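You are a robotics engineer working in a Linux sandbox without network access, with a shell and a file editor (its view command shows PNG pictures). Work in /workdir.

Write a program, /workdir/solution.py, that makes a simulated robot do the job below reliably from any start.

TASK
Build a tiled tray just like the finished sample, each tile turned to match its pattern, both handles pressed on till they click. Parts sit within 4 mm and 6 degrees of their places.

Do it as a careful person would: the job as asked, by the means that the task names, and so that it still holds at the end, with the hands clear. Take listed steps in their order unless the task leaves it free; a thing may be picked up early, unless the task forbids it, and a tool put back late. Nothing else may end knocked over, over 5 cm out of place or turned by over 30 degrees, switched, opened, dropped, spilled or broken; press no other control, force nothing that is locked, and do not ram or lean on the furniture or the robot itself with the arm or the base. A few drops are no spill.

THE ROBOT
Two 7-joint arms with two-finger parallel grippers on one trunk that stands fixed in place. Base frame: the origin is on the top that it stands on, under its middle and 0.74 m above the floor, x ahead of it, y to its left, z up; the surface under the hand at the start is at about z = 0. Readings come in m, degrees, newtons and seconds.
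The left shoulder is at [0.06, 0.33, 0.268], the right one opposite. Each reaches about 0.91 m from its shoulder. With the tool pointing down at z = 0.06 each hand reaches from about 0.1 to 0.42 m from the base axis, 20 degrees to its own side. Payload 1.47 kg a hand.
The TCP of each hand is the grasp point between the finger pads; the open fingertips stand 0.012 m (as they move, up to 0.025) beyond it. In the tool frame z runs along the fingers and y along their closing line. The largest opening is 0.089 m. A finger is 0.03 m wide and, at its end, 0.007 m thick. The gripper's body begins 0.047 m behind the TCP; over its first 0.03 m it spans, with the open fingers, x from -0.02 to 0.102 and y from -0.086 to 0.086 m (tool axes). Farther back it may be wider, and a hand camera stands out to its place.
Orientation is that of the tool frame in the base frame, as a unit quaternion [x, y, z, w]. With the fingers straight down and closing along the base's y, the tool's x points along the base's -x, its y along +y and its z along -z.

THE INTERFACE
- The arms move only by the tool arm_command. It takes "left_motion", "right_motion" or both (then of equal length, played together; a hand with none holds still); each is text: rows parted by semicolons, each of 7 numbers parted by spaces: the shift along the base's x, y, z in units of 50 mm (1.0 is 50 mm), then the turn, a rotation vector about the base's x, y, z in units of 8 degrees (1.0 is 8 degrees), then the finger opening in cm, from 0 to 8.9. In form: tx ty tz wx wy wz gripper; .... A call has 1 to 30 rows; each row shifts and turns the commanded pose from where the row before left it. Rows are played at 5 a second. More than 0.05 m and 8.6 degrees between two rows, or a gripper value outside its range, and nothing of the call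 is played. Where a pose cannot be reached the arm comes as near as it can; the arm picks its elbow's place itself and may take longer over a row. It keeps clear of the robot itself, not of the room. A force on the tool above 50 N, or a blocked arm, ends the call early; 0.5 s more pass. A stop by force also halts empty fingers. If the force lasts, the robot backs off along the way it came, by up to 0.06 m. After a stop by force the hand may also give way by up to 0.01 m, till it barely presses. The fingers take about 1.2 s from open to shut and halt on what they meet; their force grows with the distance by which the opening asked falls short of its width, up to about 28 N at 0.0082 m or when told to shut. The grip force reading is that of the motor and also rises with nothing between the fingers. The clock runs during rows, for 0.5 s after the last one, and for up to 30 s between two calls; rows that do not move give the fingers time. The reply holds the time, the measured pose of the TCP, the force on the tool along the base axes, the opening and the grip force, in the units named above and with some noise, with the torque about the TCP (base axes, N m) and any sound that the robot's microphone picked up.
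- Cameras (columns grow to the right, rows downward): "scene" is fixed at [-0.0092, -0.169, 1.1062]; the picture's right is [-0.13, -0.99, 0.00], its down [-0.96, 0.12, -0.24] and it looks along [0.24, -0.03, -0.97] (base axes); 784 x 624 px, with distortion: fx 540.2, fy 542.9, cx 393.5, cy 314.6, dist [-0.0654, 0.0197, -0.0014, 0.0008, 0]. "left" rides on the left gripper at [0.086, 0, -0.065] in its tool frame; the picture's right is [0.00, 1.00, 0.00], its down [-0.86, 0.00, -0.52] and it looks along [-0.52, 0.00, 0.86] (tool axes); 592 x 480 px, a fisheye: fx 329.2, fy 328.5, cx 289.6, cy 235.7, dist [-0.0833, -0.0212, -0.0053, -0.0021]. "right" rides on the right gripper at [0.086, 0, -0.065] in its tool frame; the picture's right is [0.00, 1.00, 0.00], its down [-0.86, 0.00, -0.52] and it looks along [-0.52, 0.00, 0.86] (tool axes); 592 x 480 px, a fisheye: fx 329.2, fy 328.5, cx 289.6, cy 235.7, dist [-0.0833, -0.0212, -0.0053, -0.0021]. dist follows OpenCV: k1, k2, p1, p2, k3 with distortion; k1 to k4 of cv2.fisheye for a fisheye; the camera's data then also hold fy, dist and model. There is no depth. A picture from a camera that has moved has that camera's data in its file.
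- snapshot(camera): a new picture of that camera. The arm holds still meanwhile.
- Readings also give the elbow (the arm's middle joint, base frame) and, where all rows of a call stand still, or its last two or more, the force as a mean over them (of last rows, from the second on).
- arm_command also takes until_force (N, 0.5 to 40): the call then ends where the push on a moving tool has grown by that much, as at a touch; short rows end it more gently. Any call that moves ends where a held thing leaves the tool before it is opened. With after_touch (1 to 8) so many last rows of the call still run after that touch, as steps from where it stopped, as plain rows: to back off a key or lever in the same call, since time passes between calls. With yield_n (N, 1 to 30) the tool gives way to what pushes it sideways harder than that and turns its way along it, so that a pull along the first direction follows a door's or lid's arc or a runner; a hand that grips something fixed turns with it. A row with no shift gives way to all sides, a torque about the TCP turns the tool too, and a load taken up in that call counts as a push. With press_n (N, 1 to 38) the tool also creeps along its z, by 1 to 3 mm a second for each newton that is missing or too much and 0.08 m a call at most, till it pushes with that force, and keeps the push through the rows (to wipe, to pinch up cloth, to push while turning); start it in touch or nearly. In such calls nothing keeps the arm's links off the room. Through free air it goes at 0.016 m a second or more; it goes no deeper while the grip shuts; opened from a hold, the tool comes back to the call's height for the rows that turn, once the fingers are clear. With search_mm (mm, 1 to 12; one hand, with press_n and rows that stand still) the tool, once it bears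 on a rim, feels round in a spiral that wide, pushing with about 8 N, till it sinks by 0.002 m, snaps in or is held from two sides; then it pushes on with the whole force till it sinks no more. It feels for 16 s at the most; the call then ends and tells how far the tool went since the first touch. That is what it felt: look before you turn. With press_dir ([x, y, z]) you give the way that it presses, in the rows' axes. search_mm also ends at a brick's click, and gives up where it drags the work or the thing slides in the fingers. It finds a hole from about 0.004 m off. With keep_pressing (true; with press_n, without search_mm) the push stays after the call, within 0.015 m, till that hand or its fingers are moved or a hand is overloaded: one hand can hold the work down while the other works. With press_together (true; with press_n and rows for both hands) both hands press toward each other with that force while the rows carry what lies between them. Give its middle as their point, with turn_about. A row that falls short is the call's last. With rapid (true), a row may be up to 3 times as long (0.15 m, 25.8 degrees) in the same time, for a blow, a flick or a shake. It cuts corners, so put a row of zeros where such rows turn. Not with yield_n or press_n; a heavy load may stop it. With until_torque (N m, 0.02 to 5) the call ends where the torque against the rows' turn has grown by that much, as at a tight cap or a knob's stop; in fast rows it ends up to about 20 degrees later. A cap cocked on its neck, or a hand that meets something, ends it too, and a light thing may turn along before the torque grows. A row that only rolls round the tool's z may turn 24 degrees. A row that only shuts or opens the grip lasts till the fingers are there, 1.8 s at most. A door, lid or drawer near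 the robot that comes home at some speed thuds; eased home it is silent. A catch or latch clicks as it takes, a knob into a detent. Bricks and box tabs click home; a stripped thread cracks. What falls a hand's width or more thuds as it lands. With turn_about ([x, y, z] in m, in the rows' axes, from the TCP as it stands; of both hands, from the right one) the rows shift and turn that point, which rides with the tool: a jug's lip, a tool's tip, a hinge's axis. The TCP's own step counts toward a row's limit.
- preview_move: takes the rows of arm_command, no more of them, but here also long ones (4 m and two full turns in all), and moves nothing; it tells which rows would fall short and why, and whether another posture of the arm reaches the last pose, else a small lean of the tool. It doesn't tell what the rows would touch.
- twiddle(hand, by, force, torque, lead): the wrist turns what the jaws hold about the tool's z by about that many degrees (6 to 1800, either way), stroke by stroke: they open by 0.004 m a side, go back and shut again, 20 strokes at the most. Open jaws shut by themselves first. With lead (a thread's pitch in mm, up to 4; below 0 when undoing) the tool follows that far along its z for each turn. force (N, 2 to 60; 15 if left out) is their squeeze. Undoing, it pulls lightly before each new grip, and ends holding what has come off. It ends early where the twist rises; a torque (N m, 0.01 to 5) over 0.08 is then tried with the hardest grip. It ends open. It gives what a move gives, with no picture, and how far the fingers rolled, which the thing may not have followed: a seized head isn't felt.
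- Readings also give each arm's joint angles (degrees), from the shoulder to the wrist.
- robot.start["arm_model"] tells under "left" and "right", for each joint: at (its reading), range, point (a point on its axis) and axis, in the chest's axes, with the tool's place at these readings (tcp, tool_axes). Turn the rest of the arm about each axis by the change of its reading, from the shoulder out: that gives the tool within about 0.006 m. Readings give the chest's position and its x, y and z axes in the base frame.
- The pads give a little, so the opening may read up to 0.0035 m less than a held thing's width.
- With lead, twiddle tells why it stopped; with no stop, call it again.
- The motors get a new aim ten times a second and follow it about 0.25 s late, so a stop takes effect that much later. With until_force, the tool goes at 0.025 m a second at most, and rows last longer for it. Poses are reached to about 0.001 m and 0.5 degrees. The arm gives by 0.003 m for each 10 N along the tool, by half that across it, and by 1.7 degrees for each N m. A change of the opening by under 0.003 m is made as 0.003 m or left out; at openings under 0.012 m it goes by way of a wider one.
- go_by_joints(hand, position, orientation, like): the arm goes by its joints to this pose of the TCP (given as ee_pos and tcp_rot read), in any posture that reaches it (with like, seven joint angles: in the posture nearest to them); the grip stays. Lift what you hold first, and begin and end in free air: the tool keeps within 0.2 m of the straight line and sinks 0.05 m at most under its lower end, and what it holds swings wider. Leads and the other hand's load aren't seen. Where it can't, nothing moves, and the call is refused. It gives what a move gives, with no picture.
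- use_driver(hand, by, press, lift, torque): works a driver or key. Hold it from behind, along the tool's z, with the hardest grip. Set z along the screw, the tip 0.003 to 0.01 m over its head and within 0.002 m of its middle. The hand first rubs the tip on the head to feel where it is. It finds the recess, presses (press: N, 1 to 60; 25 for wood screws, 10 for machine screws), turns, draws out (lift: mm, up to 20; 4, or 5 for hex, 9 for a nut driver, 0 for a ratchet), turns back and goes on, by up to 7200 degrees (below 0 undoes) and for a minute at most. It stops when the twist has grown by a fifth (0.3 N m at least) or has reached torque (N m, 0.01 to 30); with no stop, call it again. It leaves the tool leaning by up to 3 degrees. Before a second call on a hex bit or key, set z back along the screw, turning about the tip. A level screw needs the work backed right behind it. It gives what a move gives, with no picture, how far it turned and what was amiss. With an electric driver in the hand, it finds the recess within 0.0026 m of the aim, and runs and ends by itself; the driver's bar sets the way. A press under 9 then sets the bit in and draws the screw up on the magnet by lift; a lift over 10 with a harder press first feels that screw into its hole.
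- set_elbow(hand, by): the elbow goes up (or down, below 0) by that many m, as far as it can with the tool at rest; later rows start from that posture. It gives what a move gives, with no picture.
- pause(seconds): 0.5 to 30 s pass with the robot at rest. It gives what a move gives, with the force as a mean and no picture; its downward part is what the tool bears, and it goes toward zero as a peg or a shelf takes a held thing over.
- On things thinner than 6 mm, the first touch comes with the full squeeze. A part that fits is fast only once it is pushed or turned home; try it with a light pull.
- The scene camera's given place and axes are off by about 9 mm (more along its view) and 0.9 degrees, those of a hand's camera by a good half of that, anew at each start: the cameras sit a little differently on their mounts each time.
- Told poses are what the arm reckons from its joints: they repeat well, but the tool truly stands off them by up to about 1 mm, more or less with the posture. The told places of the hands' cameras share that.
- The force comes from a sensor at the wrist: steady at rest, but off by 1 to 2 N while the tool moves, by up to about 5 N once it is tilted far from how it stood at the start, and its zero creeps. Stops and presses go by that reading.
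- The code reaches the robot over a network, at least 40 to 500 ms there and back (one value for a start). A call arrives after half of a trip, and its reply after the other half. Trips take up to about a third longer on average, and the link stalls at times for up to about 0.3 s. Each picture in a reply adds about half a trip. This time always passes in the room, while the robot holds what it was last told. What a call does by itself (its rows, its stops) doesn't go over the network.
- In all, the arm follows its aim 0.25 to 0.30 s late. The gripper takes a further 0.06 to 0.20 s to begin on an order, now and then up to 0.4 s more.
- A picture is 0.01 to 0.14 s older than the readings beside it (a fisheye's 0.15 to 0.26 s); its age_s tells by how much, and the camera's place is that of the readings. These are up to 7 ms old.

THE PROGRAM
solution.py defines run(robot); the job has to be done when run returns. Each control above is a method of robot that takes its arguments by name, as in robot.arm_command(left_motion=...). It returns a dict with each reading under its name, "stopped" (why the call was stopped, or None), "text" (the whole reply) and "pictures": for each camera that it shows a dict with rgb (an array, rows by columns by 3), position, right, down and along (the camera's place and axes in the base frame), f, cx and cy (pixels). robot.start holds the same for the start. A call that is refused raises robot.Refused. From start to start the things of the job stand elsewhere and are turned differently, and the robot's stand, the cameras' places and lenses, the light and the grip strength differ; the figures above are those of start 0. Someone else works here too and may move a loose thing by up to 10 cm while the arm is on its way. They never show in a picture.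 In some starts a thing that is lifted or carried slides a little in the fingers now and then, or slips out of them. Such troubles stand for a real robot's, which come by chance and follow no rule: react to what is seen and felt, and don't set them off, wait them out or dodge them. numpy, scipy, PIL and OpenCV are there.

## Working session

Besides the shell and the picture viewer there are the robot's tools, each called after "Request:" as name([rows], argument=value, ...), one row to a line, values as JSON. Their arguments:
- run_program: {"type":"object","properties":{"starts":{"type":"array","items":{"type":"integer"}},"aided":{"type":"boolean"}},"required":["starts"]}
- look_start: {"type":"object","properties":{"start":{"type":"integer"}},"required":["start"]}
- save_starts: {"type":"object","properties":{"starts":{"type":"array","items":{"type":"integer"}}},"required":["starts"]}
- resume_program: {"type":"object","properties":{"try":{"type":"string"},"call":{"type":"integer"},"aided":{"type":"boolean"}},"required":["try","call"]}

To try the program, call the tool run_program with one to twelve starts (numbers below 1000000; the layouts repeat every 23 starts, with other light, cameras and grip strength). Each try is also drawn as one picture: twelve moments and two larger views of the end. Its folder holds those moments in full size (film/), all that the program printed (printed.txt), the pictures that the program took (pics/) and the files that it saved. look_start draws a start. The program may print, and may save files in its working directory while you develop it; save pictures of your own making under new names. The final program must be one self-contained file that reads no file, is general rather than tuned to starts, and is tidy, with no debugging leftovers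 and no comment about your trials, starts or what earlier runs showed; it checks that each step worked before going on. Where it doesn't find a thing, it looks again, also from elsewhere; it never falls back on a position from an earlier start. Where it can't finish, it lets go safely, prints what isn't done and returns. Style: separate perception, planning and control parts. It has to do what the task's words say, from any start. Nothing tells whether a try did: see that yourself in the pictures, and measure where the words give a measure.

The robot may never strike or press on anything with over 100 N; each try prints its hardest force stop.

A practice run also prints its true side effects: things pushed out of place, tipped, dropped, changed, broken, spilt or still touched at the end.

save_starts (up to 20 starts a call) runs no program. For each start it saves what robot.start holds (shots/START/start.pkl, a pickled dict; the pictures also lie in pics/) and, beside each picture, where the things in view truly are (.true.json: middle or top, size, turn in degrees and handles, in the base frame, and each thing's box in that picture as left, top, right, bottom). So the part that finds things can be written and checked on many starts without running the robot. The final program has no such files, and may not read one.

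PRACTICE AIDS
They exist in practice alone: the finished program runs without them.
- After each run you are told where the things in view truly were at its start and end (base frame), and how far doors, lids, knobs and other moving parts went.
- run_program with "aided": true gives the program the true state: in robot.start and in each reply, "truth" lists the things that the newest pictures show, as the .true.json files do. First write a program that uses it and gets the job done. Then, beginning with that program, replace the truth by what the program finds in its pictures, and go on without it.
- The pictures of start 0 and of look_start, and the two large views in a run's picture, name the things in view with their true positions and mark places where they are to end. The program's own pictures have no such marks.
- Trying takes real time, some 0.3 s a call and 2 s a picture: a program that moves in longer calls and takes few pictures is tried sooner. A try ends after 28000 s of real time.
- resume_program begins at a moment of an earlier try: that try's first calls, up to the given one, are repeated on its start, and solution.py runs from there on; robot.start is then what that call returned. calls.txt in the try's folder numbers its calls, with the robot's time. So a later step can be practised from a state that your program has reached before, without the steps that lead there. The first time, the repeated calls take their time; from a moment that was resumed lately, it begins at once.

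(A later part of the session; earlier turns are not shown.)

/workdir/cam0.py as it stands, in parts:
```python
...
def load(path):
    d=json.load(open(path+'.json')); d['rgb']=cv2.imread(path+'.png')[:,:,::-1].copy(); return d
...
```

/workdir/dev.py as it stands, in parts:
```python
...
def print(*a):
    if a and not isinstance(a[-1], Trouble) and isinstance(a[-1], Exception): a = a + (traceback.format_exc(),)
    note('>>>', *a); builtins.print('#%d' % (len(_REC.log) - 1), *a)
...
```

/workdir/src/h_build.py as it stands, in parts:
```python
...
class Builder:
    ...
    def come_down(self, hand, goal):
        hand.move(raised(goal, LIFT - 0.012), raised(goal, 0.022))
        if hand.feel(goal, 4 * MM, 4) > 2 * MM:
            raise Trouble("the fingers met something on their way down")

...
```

Request:
run_program(starts=[14,7,15,17,18])

```text
start 14: the program ran to its end; ended at 623 s after 336 calls; force stops 0; side effects: none; picture: runs/015_start14/film.png
truly, at the start (base frame, m): tray bottom middle [0.321, -0.205, 0.02], turned -7.0 degrees; corner tile middle [0.285, 0.048, 0.013], turned -87.0 degrees; border tile middle [0.2, 0.048, 0.013], turned -4.0 degrees; border tile middle [0.457, 0.05, 0.013], turned 177.0 degrees; corner tile middle [0.455, 0.135, 0.013], turned -2.0 degrees; border tile middle [0.37, 0.135, 0.013], turned -91.0 degrees; flower tile middle [0.285, -0.039, 0.013], turned 0.0 degrees; flower tile middle [0.37, 0.048, 0.013], turned 3.0 degrees; border tile middle [0.2, 0.135, 0.013], turned -92.0 degrees; corner tile middle [0.285, 0.135, 0.013], turned 1.0 degrees; border tile middle [0.2, -0.039, 0.013], turned 93.0 degrees; border tile middle [0.448, -0.035, 0.013], turned -179.0 degrees;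 corner tile middle [0.37, -0.043, 0.013], turned 7.0 degrees; long rail middle [0.294, -0.348, 0.01], turned 6.0 degrees; short rail middle [0.17, -0.51, 0.01], turned -152.0 degrees; long rail middle [0.271, -0.412, 0.01], turned 7.0 degrees
truly, at the end (base frame, m): tray bottom middle [0.36, -0.217, 0.02], turned -87.0 degrees; corner tile middle [0.285, 0.048, 0.013], turned -87.0 degrees; border tile middle [0.2, 0.048, 0.013], turned -4.0 degrees; border tile middle [0.457, 0.05, 0.013], turned 177.0 degrees; corner tile middle [0.455, 0.135, 0.013], turned -2.0 degrees; border tile middle [0.37, 0.135, 0.013], turned -91.0 degrees; flower tile middle [0.285, -0.039, 0.013], turned 0.0 degrees; flower tile middle [0.37, 0.048, 0.013], turned 3.0 degrees; border tile middle [0.2, 0.135, 0.013], turned -92.0 degrees; corner tile middle [0.285, 0.135, 0.013], turned 1.0 degrees; border tile middle [0.2, -0.039, 0.013], turned 93.0 degrees; border tile middle [0.448, -0.035, 0.013], turned -179.0 degrees; corner tile middle [0.37, -0.043, 0.013], turned 7.0 degrees; long rail middle [0.444, -0.212, 0.018], turned -87.0 degrees; short rail middle [0.366, -0.327, 0.018], turned -177.0 degrees; long rail middle [0.275, -0.222, 0.018], turned -87.0 degrees
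#141 Trying again: a short rail is not in the right hand
#200 Trying again: a handle is not in the left hand
#243 Trying again: a handle is not in the left hand
#285 Trying again: a handle is not in the left hand
#326 Trying again: a handle is not in the left hand
#336 Not done: a handle is not mounted
Not done: a handle is not mounted
#336 cpu 100 pics 78

start 7: the program ran to its end; ended at 698 s after 331 calls; force stops 0; side effects: none; picture: runs/015_start7/film.png
truly, at the start (base frame, m): tray bottom middle [0.278, 0.057, 0.02], turned -142.0 degrees; corner tile middle [0.283, 0.352, 0.013], turned -88.0 degrees; border tile middle [0.2, 0.348, 0.013], turned -4.0 degrees; border tile middle [0.455, 0.348, 0.013], turned -180.0 degrees; corner tile middle [0.455, 0.435, 0.013], turned -2.0 degrees; border tile middle [0.368, 0.437, 0.013], turned -88.0 degrees; flower tile middle [0.285, 0.261, 0.013], turned 0.0 degrees; flower tile middle [0.37, 0.348, 0.013], turned 3.0 degrees; border tile middle [0.203, 0.431, 0.013], turned -92.0 degrees; corner tile middle [0.285, 0.435, 0.013], turned 1.0 degrees; border tile middle [0.195, 0.268, 0.013], turned 85.0 degrees; border tile middle [0.45, 0.268, 0.013], turned -178.0 degrees; corner tile middle [0.365, 0.261, 0.013], turned -1.0 degrees; long rail middle [0.32, -0.121, 0.01], turned -5.0 degrees; short rail middle [0.217, -0.229, 0.01], turned 168.0 degrees; long rail middle [0.274, -0.173, 0.01], turned -179.0 degrees
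truly, at the end (base frame, m): tray bottom middle [0.321, 0.059, 0.02], turned -158.0 degrees; corner tile middle [0.283, 0.352, 0.013], turned -88.0 degrees; border tile middle [0.2, 0.348, 0.013], turned -4.0 degrees; border tile middle [0.455, 0.348, 0.013], turned -180.0 degrees; corner tile middle [0.455, 0.435, 0.013], turned -2.0 degrees; border tile middle [0.368, 0.437, 0.013], turned -88.0 degrees; flower tile middle [0.285, 0.261, 0.013], turned 0.0 degrees; flower tile middle [0.37, 0.348, 0.013], turned 3.0 degrees; border tile middle [0.203, 0.431, 0.013], turned -92.0 degrees; corner tile middle [0.285, 0.435, 0.013], turned 1.0 degrees; border tile middle [0.195, 0.268, 0.013], turned 85.0 degrees; border tile middle [0.45, 0.268, 0.013], turned -178.0 degrees; corner tile middle [0.365, 0.261, 0.013], turned -1.0 degrees; long rail middle [0.289, 0.136, 0.018], turned 22.0 degrees; short rail middle [0.217, -0.229, 0.01], turned 168.0 degrees; long rail middle [0.473, -0.179, 0.01], turned 155.0 degrees
#39 Trying again: the fingers met something on their way down
#127 Trying again: the long rail does not go down on its pins
#190 Trying again: the long rail does not go down on its pins
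#259 Trying again: the long rail does not go down on its pins
#322 Trying again: the long rail does not go down on its pins
#331 Not done: a long rail is not mounted
Not done: a short rail is not mounted
Not done: a short rail is not mounted
Not done: a handle is not mounted
Not done: a handle is not mounted
#331 cpu 95 pics 66

start 15: the program ran to its end; ended at 684 s after 375 calls; force stops 0; side effects: none; picture: runs/015_start15/film.png
truly, at the start (base frame, m): tray bottom middle [0.276, -0.031, 0.02], turned 150.0 degrees; corner tile middle [0.285, 0.248, 0.013], turned -87.0 degrees; border tile middle [0.2, 0.248, 0.013], turned -4.0 degrees; border tile middle [0.457, 0.248, 0.013], turned -175.0 degrees; corner tile middle [0.452, 0.338, 0.013], turned 3.0 degrees; border tile middle [0.37, 0.335, 0.013], turned -91.0 degrees; flower tile middle [0.287, 0.164, 0.013], turned -2.0 degrees; flower tile middle [0.37, 0.248, 0.013], turned 3.0 degrees; border tile middle [0.194, 0.333, 0.013], turned -89.0 degrees; corner tile middle [0.285, 0.335, 0.013], turned 1.0 degrees; border tile middle [0.193, 0.163, 0.013], turned 100.0 degrees; border tile middle [0.461, 0.156, 0.013], turned -177.0 degrees; corner tile middle [0.368, 0.169, 0.013], turned 3.0 degrees; long rail middle [0.31, -0.219, 0.01], turned -5.0 degrees; short rail middle [0.372, -0.331, 0.01], turned -1.0 degrees; long rail middle [0.323, -0.271, 0.01], turned -3.0 degrees
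truly, at the end (base frame, m): tray bottom middle [0.317, -0.061, 0.02], turned 159.0 degrees; corner tile middle [0.285, 0.248, 0.013], turned -87.0 degrees; border tile middle [0.2, 0.248, 0.013], turned -4.0 degrees; border tile middle [0.457, 0.248, 0.013], turned -175.0 degrees; corner tile middle [0.452, 0.338, 0.013], turned 3.0 degrees; border tile middle [0.37, 0.335, 0.013], turned -91.0 degrees; flower tile middle [0.287, 0.164, 0.013], turned -2.0 degrees; flower tile middle [0.37, 0.248, 0.013], turned 3.0 degrees; border tile middle [0.194, 0.333, 0.013], turned -89.0 degrees; corner tile middle [0.285, 0.335, 0.013], turned 1.0 degrees; border tile middle [0.193, 0.163, 0.013], turned 100.0 degrees; border tile middle [0.461, 0.156, 0.013], turned -177.0 degrees; corner tile middle [0.368, 0.169, 0.013], turned 3.0 degrees; long rail middle [0.288, -0.141, 0.018], turned -21.0 degrees; short rail middle [0.215, -0.023, 0.018], turned 69.0 degrees; long rail middle [0.347, 0.017, 0.018], turned -21.0 degrees
#203 Trying again: a handle is not in the left hand
#244 Trying again: a handle is not in the left hand
#284 Trying again: a handle is not in the left hand
#325 Trying again: a handle is not in the left hand
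#366 Trying again: a handle is not in the left hand
#375 Not done: a handle is not mounted
#375 cpu 95 pics 81

start 17: the program ran to its end; ended at 667 s after 298 calls; force stops 0; side effects: tt handle1 is still touched; picture: runs/015_start17/film.png
truly, at the start (base frame, m): tray bottom middle [0.31, -0.201, 0.02], turned 172.0 degrees; corner tile middle [0.285, 0.05, 0.013], turned -85.0 degrees; border tile middle [0.203, 0.044, 0.013], turned -8.0 degrees; border tile middle [0.459, 0.048, 0.013], turned -178.0 degrees; corner tile middle [0.455, 0.135, 0.013], turned -2.0 degrees; border tile middle [0.364, 0.134, 0.013], turned -89.0 degrees; flower tile middle [0.285, -0.039, 0.013], turned 0.0 degrees; flower tile middle [0.366, 0.047, 0.013], turned 4.0 degrees; border tile middle [0.2, 0.135, 0.013], turned -93.0 degrees; corner tile middle [0.284, 0.134, 0.013], turned 4.0 degrees; border tile middle [0.2, -0.039, 0.013], turned 93.0 degrees; border tile middle [0.455, -0.039, 0.013], turned -177.0 degrees; corner tile middle [0.37, -0.039, 0.013], turned 3.0 degrees; long rail middle [0.379, -0.356, 0.01], turned -4.0 degrees; short rail middle [0.265, -0.551, 0.01], turned -19.0 degrees; long rail middle [0.21, -0.442, 0.01], turned -23.0 degrees
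truly, at the end (base frame, m): tray bottom middle [0.352, -0.243, 0.02], turned 101.0 degrees; corner tile middle [0.285, 0.05, 0.013], turned -85.0 degrees; border tile middle [0.203, 0.044, 0.013], turned -8.0 degrees; border tile middle [0.459, 0.048, 0.013], turned -178.0 degrees; corner tile middle [0.455, 0.135, 0.013], turned -2.0 degrees; border tile middle [0.364, 0.134, 0.013], turned -89.0 degrees; flower tile middle [0.285, -0.039, 0.013], turned 0.0 degrees; flower tile middle [0.366, 0.047, 0.013], turned 4.0 degrees; border tile middle [0.2, 0.135, 0.013], turned -93.0 degrees; corner tile middle [0.284, 0.134, 0.013], turned 4.0 degrees; border tile middle [0.2, -0.039, 0.013], turned 93.0 degrees; border tile middle [0.455, -0.039, 0.013], turned -177.0 degrees; corner tile middle [0.37, -0.039, 0.013], turned 3.0 degrees; long rail middle [0.435, -0.227, 0.018], turned 101.0 degrees; short rail middle [0.372, -0.35, 0.018], turned 11.0 degrees; long rail middle [0.269, -0.258, 0.018], turned 101.0 degrees
#95 Trying again: a short rail is not in the right hand
#144 Trying again: a short rail is not in the right hand
#168 Trying again: a short rail is no longer where it was
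#192 Trying again: a short rail is not in the right hand
#292 Trying again: a handle is not in the left hand
#298 While withdrawing: a handle is not in the right hand
#298 Not done: a handle is not mounted
Not done: a handle is not mounted
#298 cpu 105 pics 76

start 18: the program did not end by itself; ended at 25277 s after 19868 calls; force stops 0; side effects: tt side0 is still touched; picture: runs/015_start18/film.png
truly, at the start (base frame, m): tray bottom middle [0.272, -0.29, 0.02], turned -178.0 degrees; corner tile middle [0.285, -0.052, 0.013], turned -87.0 degrees; border tile middle [0.2, -0.052, 0.013], turned -4.0 degrees; border tile middle [0.455, -0.052, 0.013], turned -180.0 degrees; corner tile middle [0.463, 0.031, 0.013], turned 1.0 degrees; border tile middle [0.37, 0.035, 0.013], turned -91.0 degrees; flower tile middle [0.285, -0.139, 0.013], turned 0.0 degrees; flower tile middle [0.37, -0.052, 0.013], turned 3.0 degrees; border tile middle [0.2, 0.035, 0.013], turned -93.0 degrees; corner tile middle [0.285, 0.035, 0.013], turned 1.0 degrees; border tile middle [0.198, -0.139, 0.013], turned 101.0 degrees; border tile middle [0.447, -0.132, 0.013], turned -177.0 degrees; corner tile middle [0.37, -0.139, 0.013], turned 3.0 degrees; long rail middle [0.398, -0.443, 0.01], turned 4.0 degrees; short rail middle [0.282, -0.625, 0.01], turned -1.0 degrees; long rail middle [0.213, -0.538, 0.01], turned -22.0 degrees
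truly, at the end (base frame, m): tray bottom middle [0.272, -0.29, 0.02], turned -178.0 degrees; corner tile middle [0.285, -0.052, 0.013], turned -87.0 degrees; border tile middle [0.2, -0.052, 0.013], turned -4.0 degrees; border tile middle [0.455, -0.052, 0.013], turned -180.0 degrees; corner tile middle [0.463, 0.031, 0.013], turned 1.0 degrees; border tile middle [0.37, 0.035, 0.013], turned -91.0 degrees; flower tile middle [0.285, -0.139, 0.013], turned 0.0 degrees; flower tile middle [0.37, -0.052, 0.013], turned 3.0 degrees; border tile middle [0.2, 0.035, 0.013], turned -93.0 degrees; corner tile middle [0.285, 0.035, 0.013], turned 1.0 degrees; border tile middle [0.198, -0.139, 0.013], turned 101.0 degrees; border tile middle [0.447, -0.132, 0.013], turned -177.0 degrees; corner tile middle [0.37, -0.139, 0.013], turned 3.0 degrees; long rail middle [0.29, -0.522, 0.01], turned 5.0 degrees; short rail middle [0.282, -0.625, 0.01], turned -1.0 degrees; long rail middle [0.269, -0.205, 0.018], turned 2.0 degrees
```

```bash
cd /workdir; ls runs/015_start18; du -sh runs/015_start18; sed -n '60,110p' runs/015_start18/calls.txt | cut -c1-150; cat runs/015_start18/printed.txt | head
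```

```text
calls.txt
film
film.png
pics
printed.txt
solution.py
1.1G	runs/015_start18
60 130.1 s go_by_joints
61 130.2 s snapshot
62 131.6 s arm_command
63 133.4 s arm_command
64 134.8 s arm_command
65 136.3 s arm_command
66 136.4 s snapshot
67 138.2 s go_by_joints
68 139.2 s arm_command
69 142.1 s arm_command
70 143.3 s arm_command
71 144.8 s arm_command
72 146.6 s arm_command
73 147.4 s go_by_joints
74 147.5 s snapshot
75 149.1 s arm_command
76 150.9 s arm_command
77 152.3 s arm_command
78 153.8 s arm_command
79 153.8 s snapshot
80 155.0 s go_by_joints
81 156.1 s arm_command
82 158.9 s arm_command
83 160.1 s arm_command
84 161.3 s arm_command
85 163.1 s arm_command
86 163.9 s go_by_joints
87 164.0 s snapshot
88 165.4 s arm_command
89 167.2 s arm_command
90 168.4 s arm_command
91 169.9 s arm_command
92 170.0 s snapshot
93 171.2 s go_by_joints
94 172.2 s arm_command
95 174.9 s arm_command
96 176.2 s arm_command
97 177.4 s arm_command
98 179.2 s arm_command
99 180.1 s go_by_joints
100 180.2 s snapshot
101 181.6 s arm_command
102 183.4 s arm_command
103 184.6 s arm_command
104 186.1 s arm_command
105 186.2 s snapshot
106 187.3 s go_by_joints
107 188.4 s arm_command
108 191.1 s arm_command
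109 192.1 s arm_command
110 193.6 s arm_command
```

```bash
cd /workdir && grep -B14 -m1 'not in the left hand' runs/015_start15/trace.txt | cut -c1-260; for r in 14 7 15 17; do grep 'calibrate <' runs/015_start$r/trace.txt; done
```

```text
   #195 snap 41
       fit_part <measure_held m0.91 moved [ 0.49 -0.15 -1.35] [-11.92   1.87   0.38]
       fit_part <measure_held m0.93 moved [ 0.54 -0.19  0.06] [-1.66 -0.06  0.19]
       fit_part <measure_held m0.91 moved [-0.03 -0.02 -0.15] [-0.49  0.07  0.06]
PASS_ON 
   #196 t334 go_ r p[ 332.3 -408.7  100.7] q[ -2 -25 -21 163   0  42 -20] F[0.0, -0.5, -0.9] w11.2/28 offlike 0  
   #197 t337 go_ r p[361.9 -18.3 106.5] q[ 65  15 -46 149 103  76 -66] F[-0.2, -0.6, -0.8] w11.2/27 offlike 4  
   #198 t339 arm l p[162.8 612.  299.7] q[-69 -35  -1 137   0  79  91] F[0.3, 0.3, -0.3] w31.2/0   
   #199 t342 go_ l p[316.8  91.5 131.2] q[ 70 -11 -63 163  85  61 114] F[0.5, 0.3, -0.1] w31.2/0 offlike 1  
   #200 t346 arm l p[317.5  14.4 105.7] q[ 78   8 -54 158 109  70 110] F[0.2, 0.2, -0.3] w31.2/0 {'until_force': 6}  
       feel <pass_on [-0.31 -1.19  0.23] [ 0.15 -0.01 -0.06]
   #201 t347 arm l p[317.8  14.6 105.4] q[ 78   8 -54 158 109  70 110] F[1.6, 0.4, -0.5] w16.4/28   
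   #202 t349 arm l p[317.1  14.7 105.2] q[ 78   8 -54 158 109  71 110] F[0.5, 0.2, -0.4] w36.4/0   
   #203 t351 arm l p[317.7  90.3 131.8] q[ 71 -11 -64 163  86  60 114] F[0.6, 0.3, -0.3] w36.4/0   
>>> Trying again: a handle is not in the left hand
       calibrate <calibrate True [-3.84  2.3  -5.62] [ -1.03   5.59 -11.36]
       calibrate <calibrate True [ 1.62 -6.53  2.54] [ 4.83  8.58 -1.79]
       calibrate <calibrate True [-3.23  4.65  9.85] [-9.97  2.1  -8.68]
       calibrate <calibrate True [ 1.99  2.01 -1.83] [-8.14 -7.73 -6.31]
```

```bash
cd /workdir && ls runs/015_start18/pics | sort -n | sed -n '50,70p' | tr '\n' ' '; python - <<'EOF'
import glob,os,json
fs=sorted(glob.glob('/workdir/runs/015_start18/pics/*'),key=lambda f:int(os.path.basename(f).split('_')[0]))
for f in fs[90:]: os.remove(f)
import cv2,numpy as np
ps=[f for f in fs[:90] if f.endswith('png')]
for f in ps[-22:-14]: print(os.path.basename(f),np.round(json.load(open(f[:-4]+'.json'))['position'],3))
ims=[cv2.imread(f) for f in ps[-22:-18]]
cv2.imwrite('/workdir/view/a.jpg',np.vstack([np.hstack(ims[:2]),np.hstack(ims[2:])]))
EOF
for r in 14 15 17; do grep -A9 '^PASS_ON' runs/015_start$r/trace.txt | grep ' arm l ' | grep -v 'w31\|w3[0-9]' | cut -c1-120; done
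```

```text
082_right.png 092_right.json 092_right.png 097_right.json 097_right.png 107_right.json 107_right.png 112_right.json 112_right.png 121_right.json 121_right.png 127_right.json 127_right.png 136_right.json 136_right.png 141_right.json 141_right.png 150_right.json 150_right.png 156_right.json 156_right.png 077_right.png [ 0.288 -0.454  0.152]
082_right.png [ 0.287 -0.453  0.151]
092_right.png [ 0.18  -0.534  0.152]
097_right.png [ 0.179 -0.534  0.152]
107_right.png [ 0.18  -0.534  0.152]
112_right.png [ 0.179 -0.534  0.152]
121_right.png [ 0.179 -0.534  0.152]
127_right.png [ 0.18  -0.534  0.152]
   #198 t355 arm l p[317.8  17.7 103.2] q[122 -32 -99 156 100  34 101] F[1.3, 2.2, -1.1] w15.5/28   
   #241 t438 arm l p[317.4  17.3 103. ] q[122 -34 -98 156 100  33 101] F[1.1, 2.3, -1.1] w15.5/27   
   #283 t518 arm l p[317.6  17.8 103.4] q[122 -34 -98 156  99  33 101] F[0.9, 2.3, -0.8] w15.5/28   
   #324 t597 arm l p[317.8  17.  102.6] q[123 -32 -99 156 100  34 101] F[1.6, 2.2, -2.5] w15.2/28   
   #201 t347 arm l p[317.8  14.6 105.4] q[ 78   8 -54 158 109  70 110] F[1.6, 0.4, -0.5] w16.4/28   
   #242 t426 arm l p[317.5  16.7 105.9] q[ 88  11 -64 158 110  74 111] F[2.6, -0.4, -0.4] w16.4/28   
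   #282 t504 arm l p[318.   14.9 105.5] q[ 88  12 -64 158 110  76 111] F[1.9, -0.4, 1.0] w16.0/28   
   #323 t583 arm l p[317.5  15.  104.3] q[122 -34 -98 155 100  32 100] F[0.8, 0.8, -0.4] w16.0/28   
   #364 t662 arm l p[327.3  16.4 103.9] q[ 76  11 -53 156 108  73 110] F[-0.3, 0.5, 0.2] w15.2/28   
   #290 t647 arm l p[317.9  17.1 103.6] q[122 -34 -98 156 100  33 101] F[0.0, 2.6, -2.4] w16.0/28   
```

```bash
cd /workdir && python - <<'EOF'
import glob,re
for f in sorted(glob.glob('runs/0*/trace.txt')):
    t=open(f).read()
    for m in re.finditer(r'PICK \w+ handle .*? t(\S+) cost \S+ tilt (\S+) roll (\S+) along (\S+).*\n(?:(?!PICK).*\n)*?\s+feel <come_down.*\n.* w(\S+)/(\d+)',t):
        print(f[5:-10][-8:],m.groups()[:5],end=' | ')
EOF
```

```text
_start11 ('87.0', '8', '-79', '-1', '11.2') | _start11 ('87.0', '8', '-79', '-1', '11.2') | _start11 ('87.0', '8', '-79', '-1', '11.2') | _start11 ('87.0', '8', '-79', '-1', '11.2') | 0_start4 ('0.0', '0', '0', '-1', '10.6') | 0_start4 ('87.0', '13', '-100', '-1', '12.5') | 0_start4 ('87.0', '8', '-79', '-1', '11.0') | 0_start4 ('87.0', '8', '-79', '-17', '11.0') | 0_start4 ('87.0', '8', '-79', '-1', '11.0') | 0_start4 ('87.0', '13', '-100', '-1', '12.5') | 0_start5 ('87.0', '8', '-79', '-1', '11.2') | 0_start5 ('87.0', '8', '-79', '-1', '11.2') | _start14 ('95.0', '0', '-95', '-1', '11.2') | _start14 ('95.0', '0', '-95', '-1', '11.2') | _start14 ('95.0', '0', '-95', '-1', '11.2') | _start14 ('95.0', '0', '-95', '-1', '11.2') | _start15 ('0.0', '0', '0', '-1', '10.8') | _start15 ('95.0', '0', '-95', '-1', '11.2') | _start15 ('95.0', '0', '-95', '-1', '11.2') | _start15 ('95.0', '0', '-95', '-1', '11.2') | _start15 ('95.0', '0', '-95', '-1', '11.2') | _start15 ('95.0', '0', '-95', '15', '11.2') | _start17 ('95.0', '0', '-95',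 '-1', '11.2') | 
```

View /workdir/view/a.jpg

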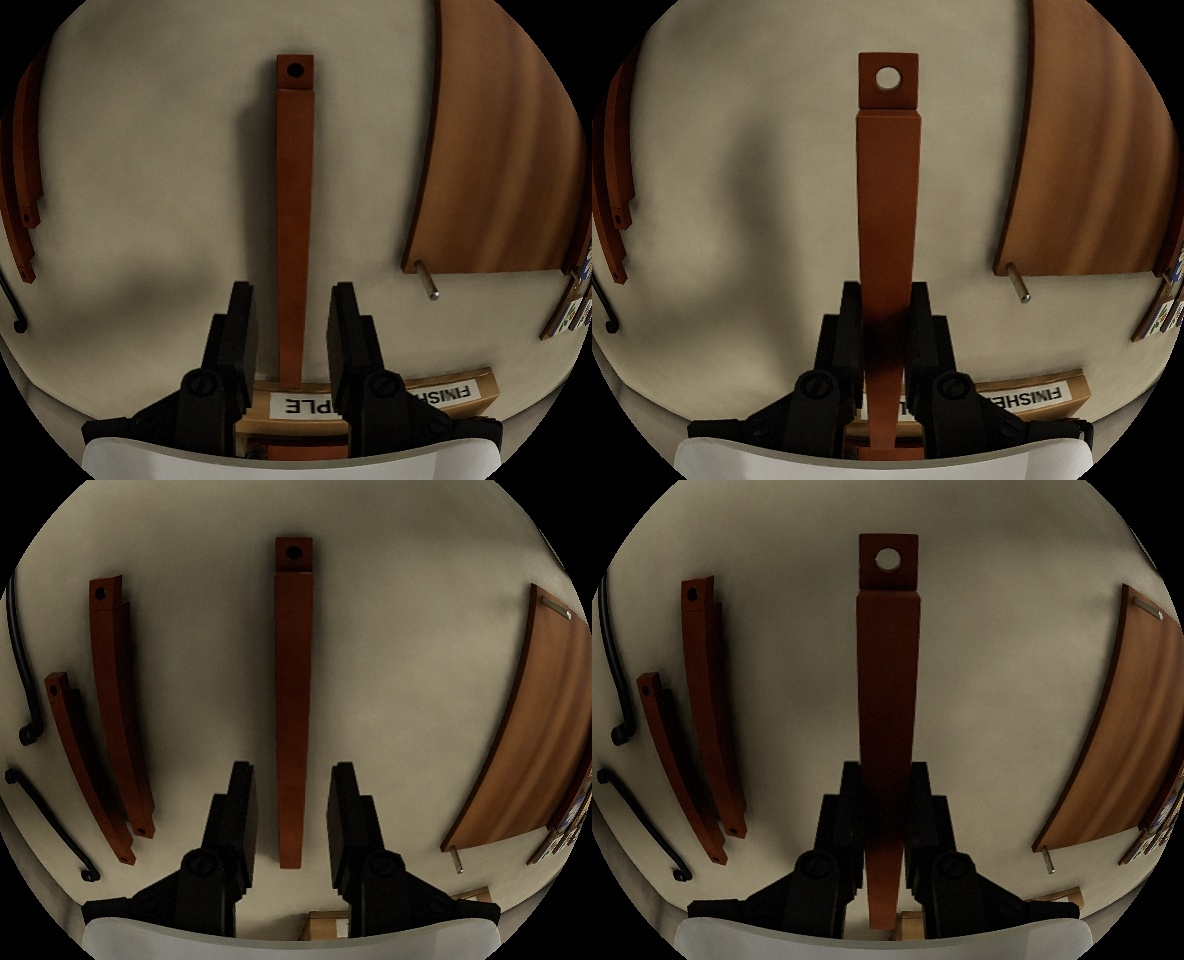

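```bash
cd /workdir && grep -B6 -m1 'met something' runs/015_start7/trace.txt | cut -c1-220; grep -B52 -m1 'does not go down' runs/015_start7/trace.txt | grep -v 'arm r.*w1[56].[0-9]/2[0-9]  *$' | cut -c1-170 | head -32
```

```text
   #36 t103 go_ r p[ 345.3 -123.7   86.8] q[ 46  -8 -10 152  -2  36  42] F[0.2, 0.3, -0.3] w28.4/0 offlike 1  
   #37 snap 16
       fit_loose <pick m1.00 long rail [ 320.1  -121.1    10.04] y175.43 t0.0 moved [0.49 0.32 0.11]
   #38 t105 arm r p[ 345.6 -123.3   53.9] q[ 46  -2 -10 153  -1  29  41] F[0.2, 0.3, -0.1] w28.4/0   
   #39 t107 arm r p[ 346.3 -123.    44.7] q[ 46   0 -10 153   0  27  40] F[-0.1, 0.4, 0.1] w28.4/0 {'until_force': 4} stopped in row 4 (right hand): TOUCH 
       feel <come_down [ 0.78  0.13 12.97] [-0.12 -0.    0.09]
>>> Trying again: the fingers met something on their way down
MOUNT 
   #98 t232 go_ r p[384.7 -47.3  94. ] q[ 60   5 -19 136   2  39  18] F[0.0, -0.3, -0.4] w16.0/25 offlike 2  
   #99 snap 32
       fit_part <measure_held m0.95 moved [ 0.05 -0.11 -3.73] [-0.15 -2.36  0.06]
       fit_part <measure_held m0.89 moved [-0.1  -0.13 -0.01] [-0.02 -0.01  0.07]
       fit_part <measure_held m0.96 moved [ 0.05 -0.05 -1.06] [-0.09 -0.63  0.03]
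   #101 snap 33
       fit_outlines <fit_tray m0.98 moved [ 0.14  1.34 -1.01] 0.12
   #103 t238 arm r p[372.4 -13.1  75.2] q[ 61  10 -15 133   4  37  21] F[0.0, 0.1, -0.4] w16.0/25 {'until_force': 3}  
       feel <slip_on_pins [-0.13  0.2   0.52] [-0.21 -0.02 -0.2 ]
   #104 t241 arm r p[372.1 -13.2  69.4] q[ 61  11 -15 134   5  36  21] F[0.1, 0.1, -0.6] w16.0/24 {'until_force': 2} stopped in row 9 (right hand): TOUCH 
       feel <find_pin [-0.42  0.11  4.72] [-0.21 -0.02 -0.2 ]
       heights <find_pin [-1.36  9.85]
   #106 t247 arm r p[371.8 -13.2  64.2] q[ 60  11 -15 134   5  36  21] F[0.3, 0.0, -0.4] w16.0/25 {'until_force': 2}  
       feel <find_pin [-0.2  -0.09 -0.48] [-0.21 -0.02 -0.2 ]
       heights <find_pin [-6.56  4.65]
   #108 t251 arm r p[370.7 -13.5  59.5] q[ 61  10 -15 137   4  30  22] F[-0.5, -0.4, -1.0] w16.0/25 {'until_force': 2}  
       feel <find_pin [ 0.13  0.17 -0.93] [ 0.18  0.02 -0.09]
       heights <find_pin [-6.86 -7.04]
   #109 t254 arm r p[370.8 -13.5  47. ] q[ 61  12 -14 137   5  28  21] F[0.1, 0.2, -0.5] w16.0/25 {'until_force': 2.5} stopped in row 11 (right hand): TOUCH 
       feel <slip_on_pins [ 0.26  0.2  11.57] [ 0.27  0.15 -0.08]
   #111 t257 arm r p[370.9 -13.8  46.9] q[ 61  13 -14 137   5  28  21] F[0.3, -0.1, -0.3] w16.0/25 {'until_force': 2.5} stopped in row 4 (right hand): TOUCH 
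       feel <slip_on_pins [ 0.21  0.27 11.47] [ 0.27  0.15 -0.08]
   #113 t260 arm r p[370.7 -13.5  46.9] q[ 60  12 -14 137   5  28  21] F[0.2, 0.1, -0.5] w16.0/25 {'until_force': 2.5} stopped in row 4 (right hand): TOUCH 
       feel <slip_on_pins [ 0.38  0.42 11.47] [ 0.27  0.15 -0.08]
   #115 t263 arm r p[371.  -13.9  46.1] q[ 60  13 -14 137   5  28  21] F[0.1, -0.2, -0.1] w16.0/25 {'until_force': 2.5} stopped in row 4 (right hand): TOUCH 
       feel <slip_on_pins [ 0.06  0.68 10.67] [ 0.14  0.24 -0.09]
   #117 t266 arm r p[371.2 -12.9  46.2] q[ 60  13 -14 137   5  28  21] F[-0.1, 0.0, -0.2] w16.0/25 {'until_force': 2.5} stopped in row 4 (right hand): TOUCH 
       feel <slip_on_pins [ 0.32  0.51 10.77] [ 0.27  0.15 -0.08]
   #119 t270 arm r p[370.1 -13.4  46.2] q[ 60  13 -14 137   5  28  22] F[0.2, 0.2, -0.4] w16.0/24 {'until_force': 2.5} stopped in row 3 (right hand): TOUCH 
       feel <slip_on_pins [ 0.1   1.08 10.77] [ 0.16  0.13 -0.2 ]
   #121 t273 arm r p[371.8 -14.   45.8] q[ 60  13 -14 137   5  28  21] F[0.1, 0.0, -0.2] w16.0/25 {'until_force': 2.5} stopped in row 4 (right hand): TOUCH 
```

```bash
cd /workdir && grep -B5 'short rail is no' runs/015_start17/trace.txt | cut -c1-200; tail -12 runs/015_start17/trace.txt | cut -c1-220
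```

```text
       feel <come_down [ 0.23  0.79 -0.43] [0.24 0.05 0.07]
   #93 t213 arm r p[ 265.5 -550.7   31.1] q[-34  -6 -14 163  -3  23 -26] F[-0.3, 0.6, 0.0] w16.0/24   
   #94 t215 arm r p[ 265.1 -550.2   87. ] q[-36 -18 -13 161  -6  37 -23] F[-0.1, 0.3, -0.4] w16.0/25   
MOUNT 
   #95 t217 go_ r p[ 389.8 -324.1   92.5] q[  6 -13  -5 156  -3  38   7] F[-1.2, 0.3, 0.0] w6.0/0 offlike 35 stopped (right hand): the held thing left the tool; the commanded pose is now the measured 
>>> Trying again: a short rail is not in the right hand
--
   #141 t311 go_ r p[ 389.9 -399.1   85.9] q[-12 -10   1 155   0  36 -18] F[-0.4, 0.3, -0.4] w28.1/0 offlike 1  
   #142 t313 arm r p[ 390.5 -401.    51.2] q[-11  -3  -4 154  14  32 -33] F[0.0, 0.3, 0.0] w28.1/0   
   #143 t315 arm r p[ 391.1 -401.5   28.6] q[-10   2  -4 154  16  27 -35] F[-0.3, 0.5, 0.2] w28.1/0 {'until_force': 4}  
       feel <come_down [ 0.48 -0.12 -0.11] [ 0.07 -0.11 -0.03]
   #144 t317 arm r p[ 390.9 -401.4   28.5] q[-10   2  -4 154  16  27 -35] F[-1.1, 0.3, 2.3] w20.1/28   
>>> Trying again: a short rail is not in the right hand
--
   #166 snap 49
       fit_loose <pick m0.51 short rail [ 389.28 -398.55   29.98] y6.20 t0.2 moved [-0.41  0.77 20.95]
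   #167 t368 go_ r p[ 390.  -419.4  133.6] q[  -3  -17  -12  151   -5   46 -102] F[-0.1, 0.3, -0.1] w28.1/0 offlike 2  
   #168 snap 50
       fit_loose <pick m0.70 short rail [ 389.97 -398.43    7.38] y6.40 t7.4 moved [ 0.28  0.89 -1.64]
>>> Trying again: a short rail is no longer where it was
--
   #189 t427 arm r p[ 389.3 -397.8   49.9] q[-12  -4   1 156   0  28 162] F[-0.1, 0.6, -0.1] w32.5/0   
   #190 t429 arm r p[ 389.4 -397.9   27.4] q[-12   1   1 156   0  23 162] F[-0.4, 0.3, 0.0] w32.5/0 {'until_force': 4}  
       feel <come_down [-0.28  0.58 -0.12] [0.12 0.03 0.32]
   #191 t431 arm r p[ 389.4 -397.9   27.5] q[-12   1   1 156   0  23 162] F[-0.5, -0.1, 0.4] w20.1/25   
   #192 t432 arm r p[ 389.3 -398.4   83. ] q[-12 -10   1 155   0  35 162] F[-0.2, 0.4, 0.6] w10.4/0  stopped in row 4 (right hand): the held thing left the tool; the commanded pose is now the measured
>>> Trying again: a short rail is not in the right hand
>>> Trying again: a handle is not in the left hand
   #293 t656 go_ l p[162.1 611.9 299.9] q[-69 -36  -1 137   0  79  90] F[-0.3, 0.2, 0.2] w35.5/0 offlike 1  
SET_DOWN 
   #294 t657 go_ l p[162.4 611.7 299.7] q[-69 -36  -1 137   0  79  91] F[-0.3, 0.2, 0.1] w35.5/0 offlike 1  
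   #295 t661 go_ r p[ 356.9 -464.3  103. ] q[ -5 -16 -23 155   0  41 -30] F[0.2, 0.5, -0.6] w10.9/28 offlike 1  
   #296 t662 go_ r p[ 341.7 -570.4   82.9] q[-31  -3 -14 148  16  38 -18] F[0.1, 0.9, -1.0] w10.9/28 offlike 2  
   #297 t664 arm r p[ 341.3 -569.9   53.2] q[-30   2 -14 148  21  32 -22] F[0.3, 0.7, -0.7] w10.9/28   
   #298 t666 arm r p[ 341.5 -570.4   34.6] q[-30   6 -13 148  24  30 -25] F[0.0, 0.1, 1.0] w0.0/22 {'until_force': 5} stopped in row 9 (right hand): TOUCH 
>>> While withdrawing: a handle is not in the right hand
>>> Not done: a handle is not mounted
Not done: a handle is not mounted
>>> cpu 105 pics 76
```

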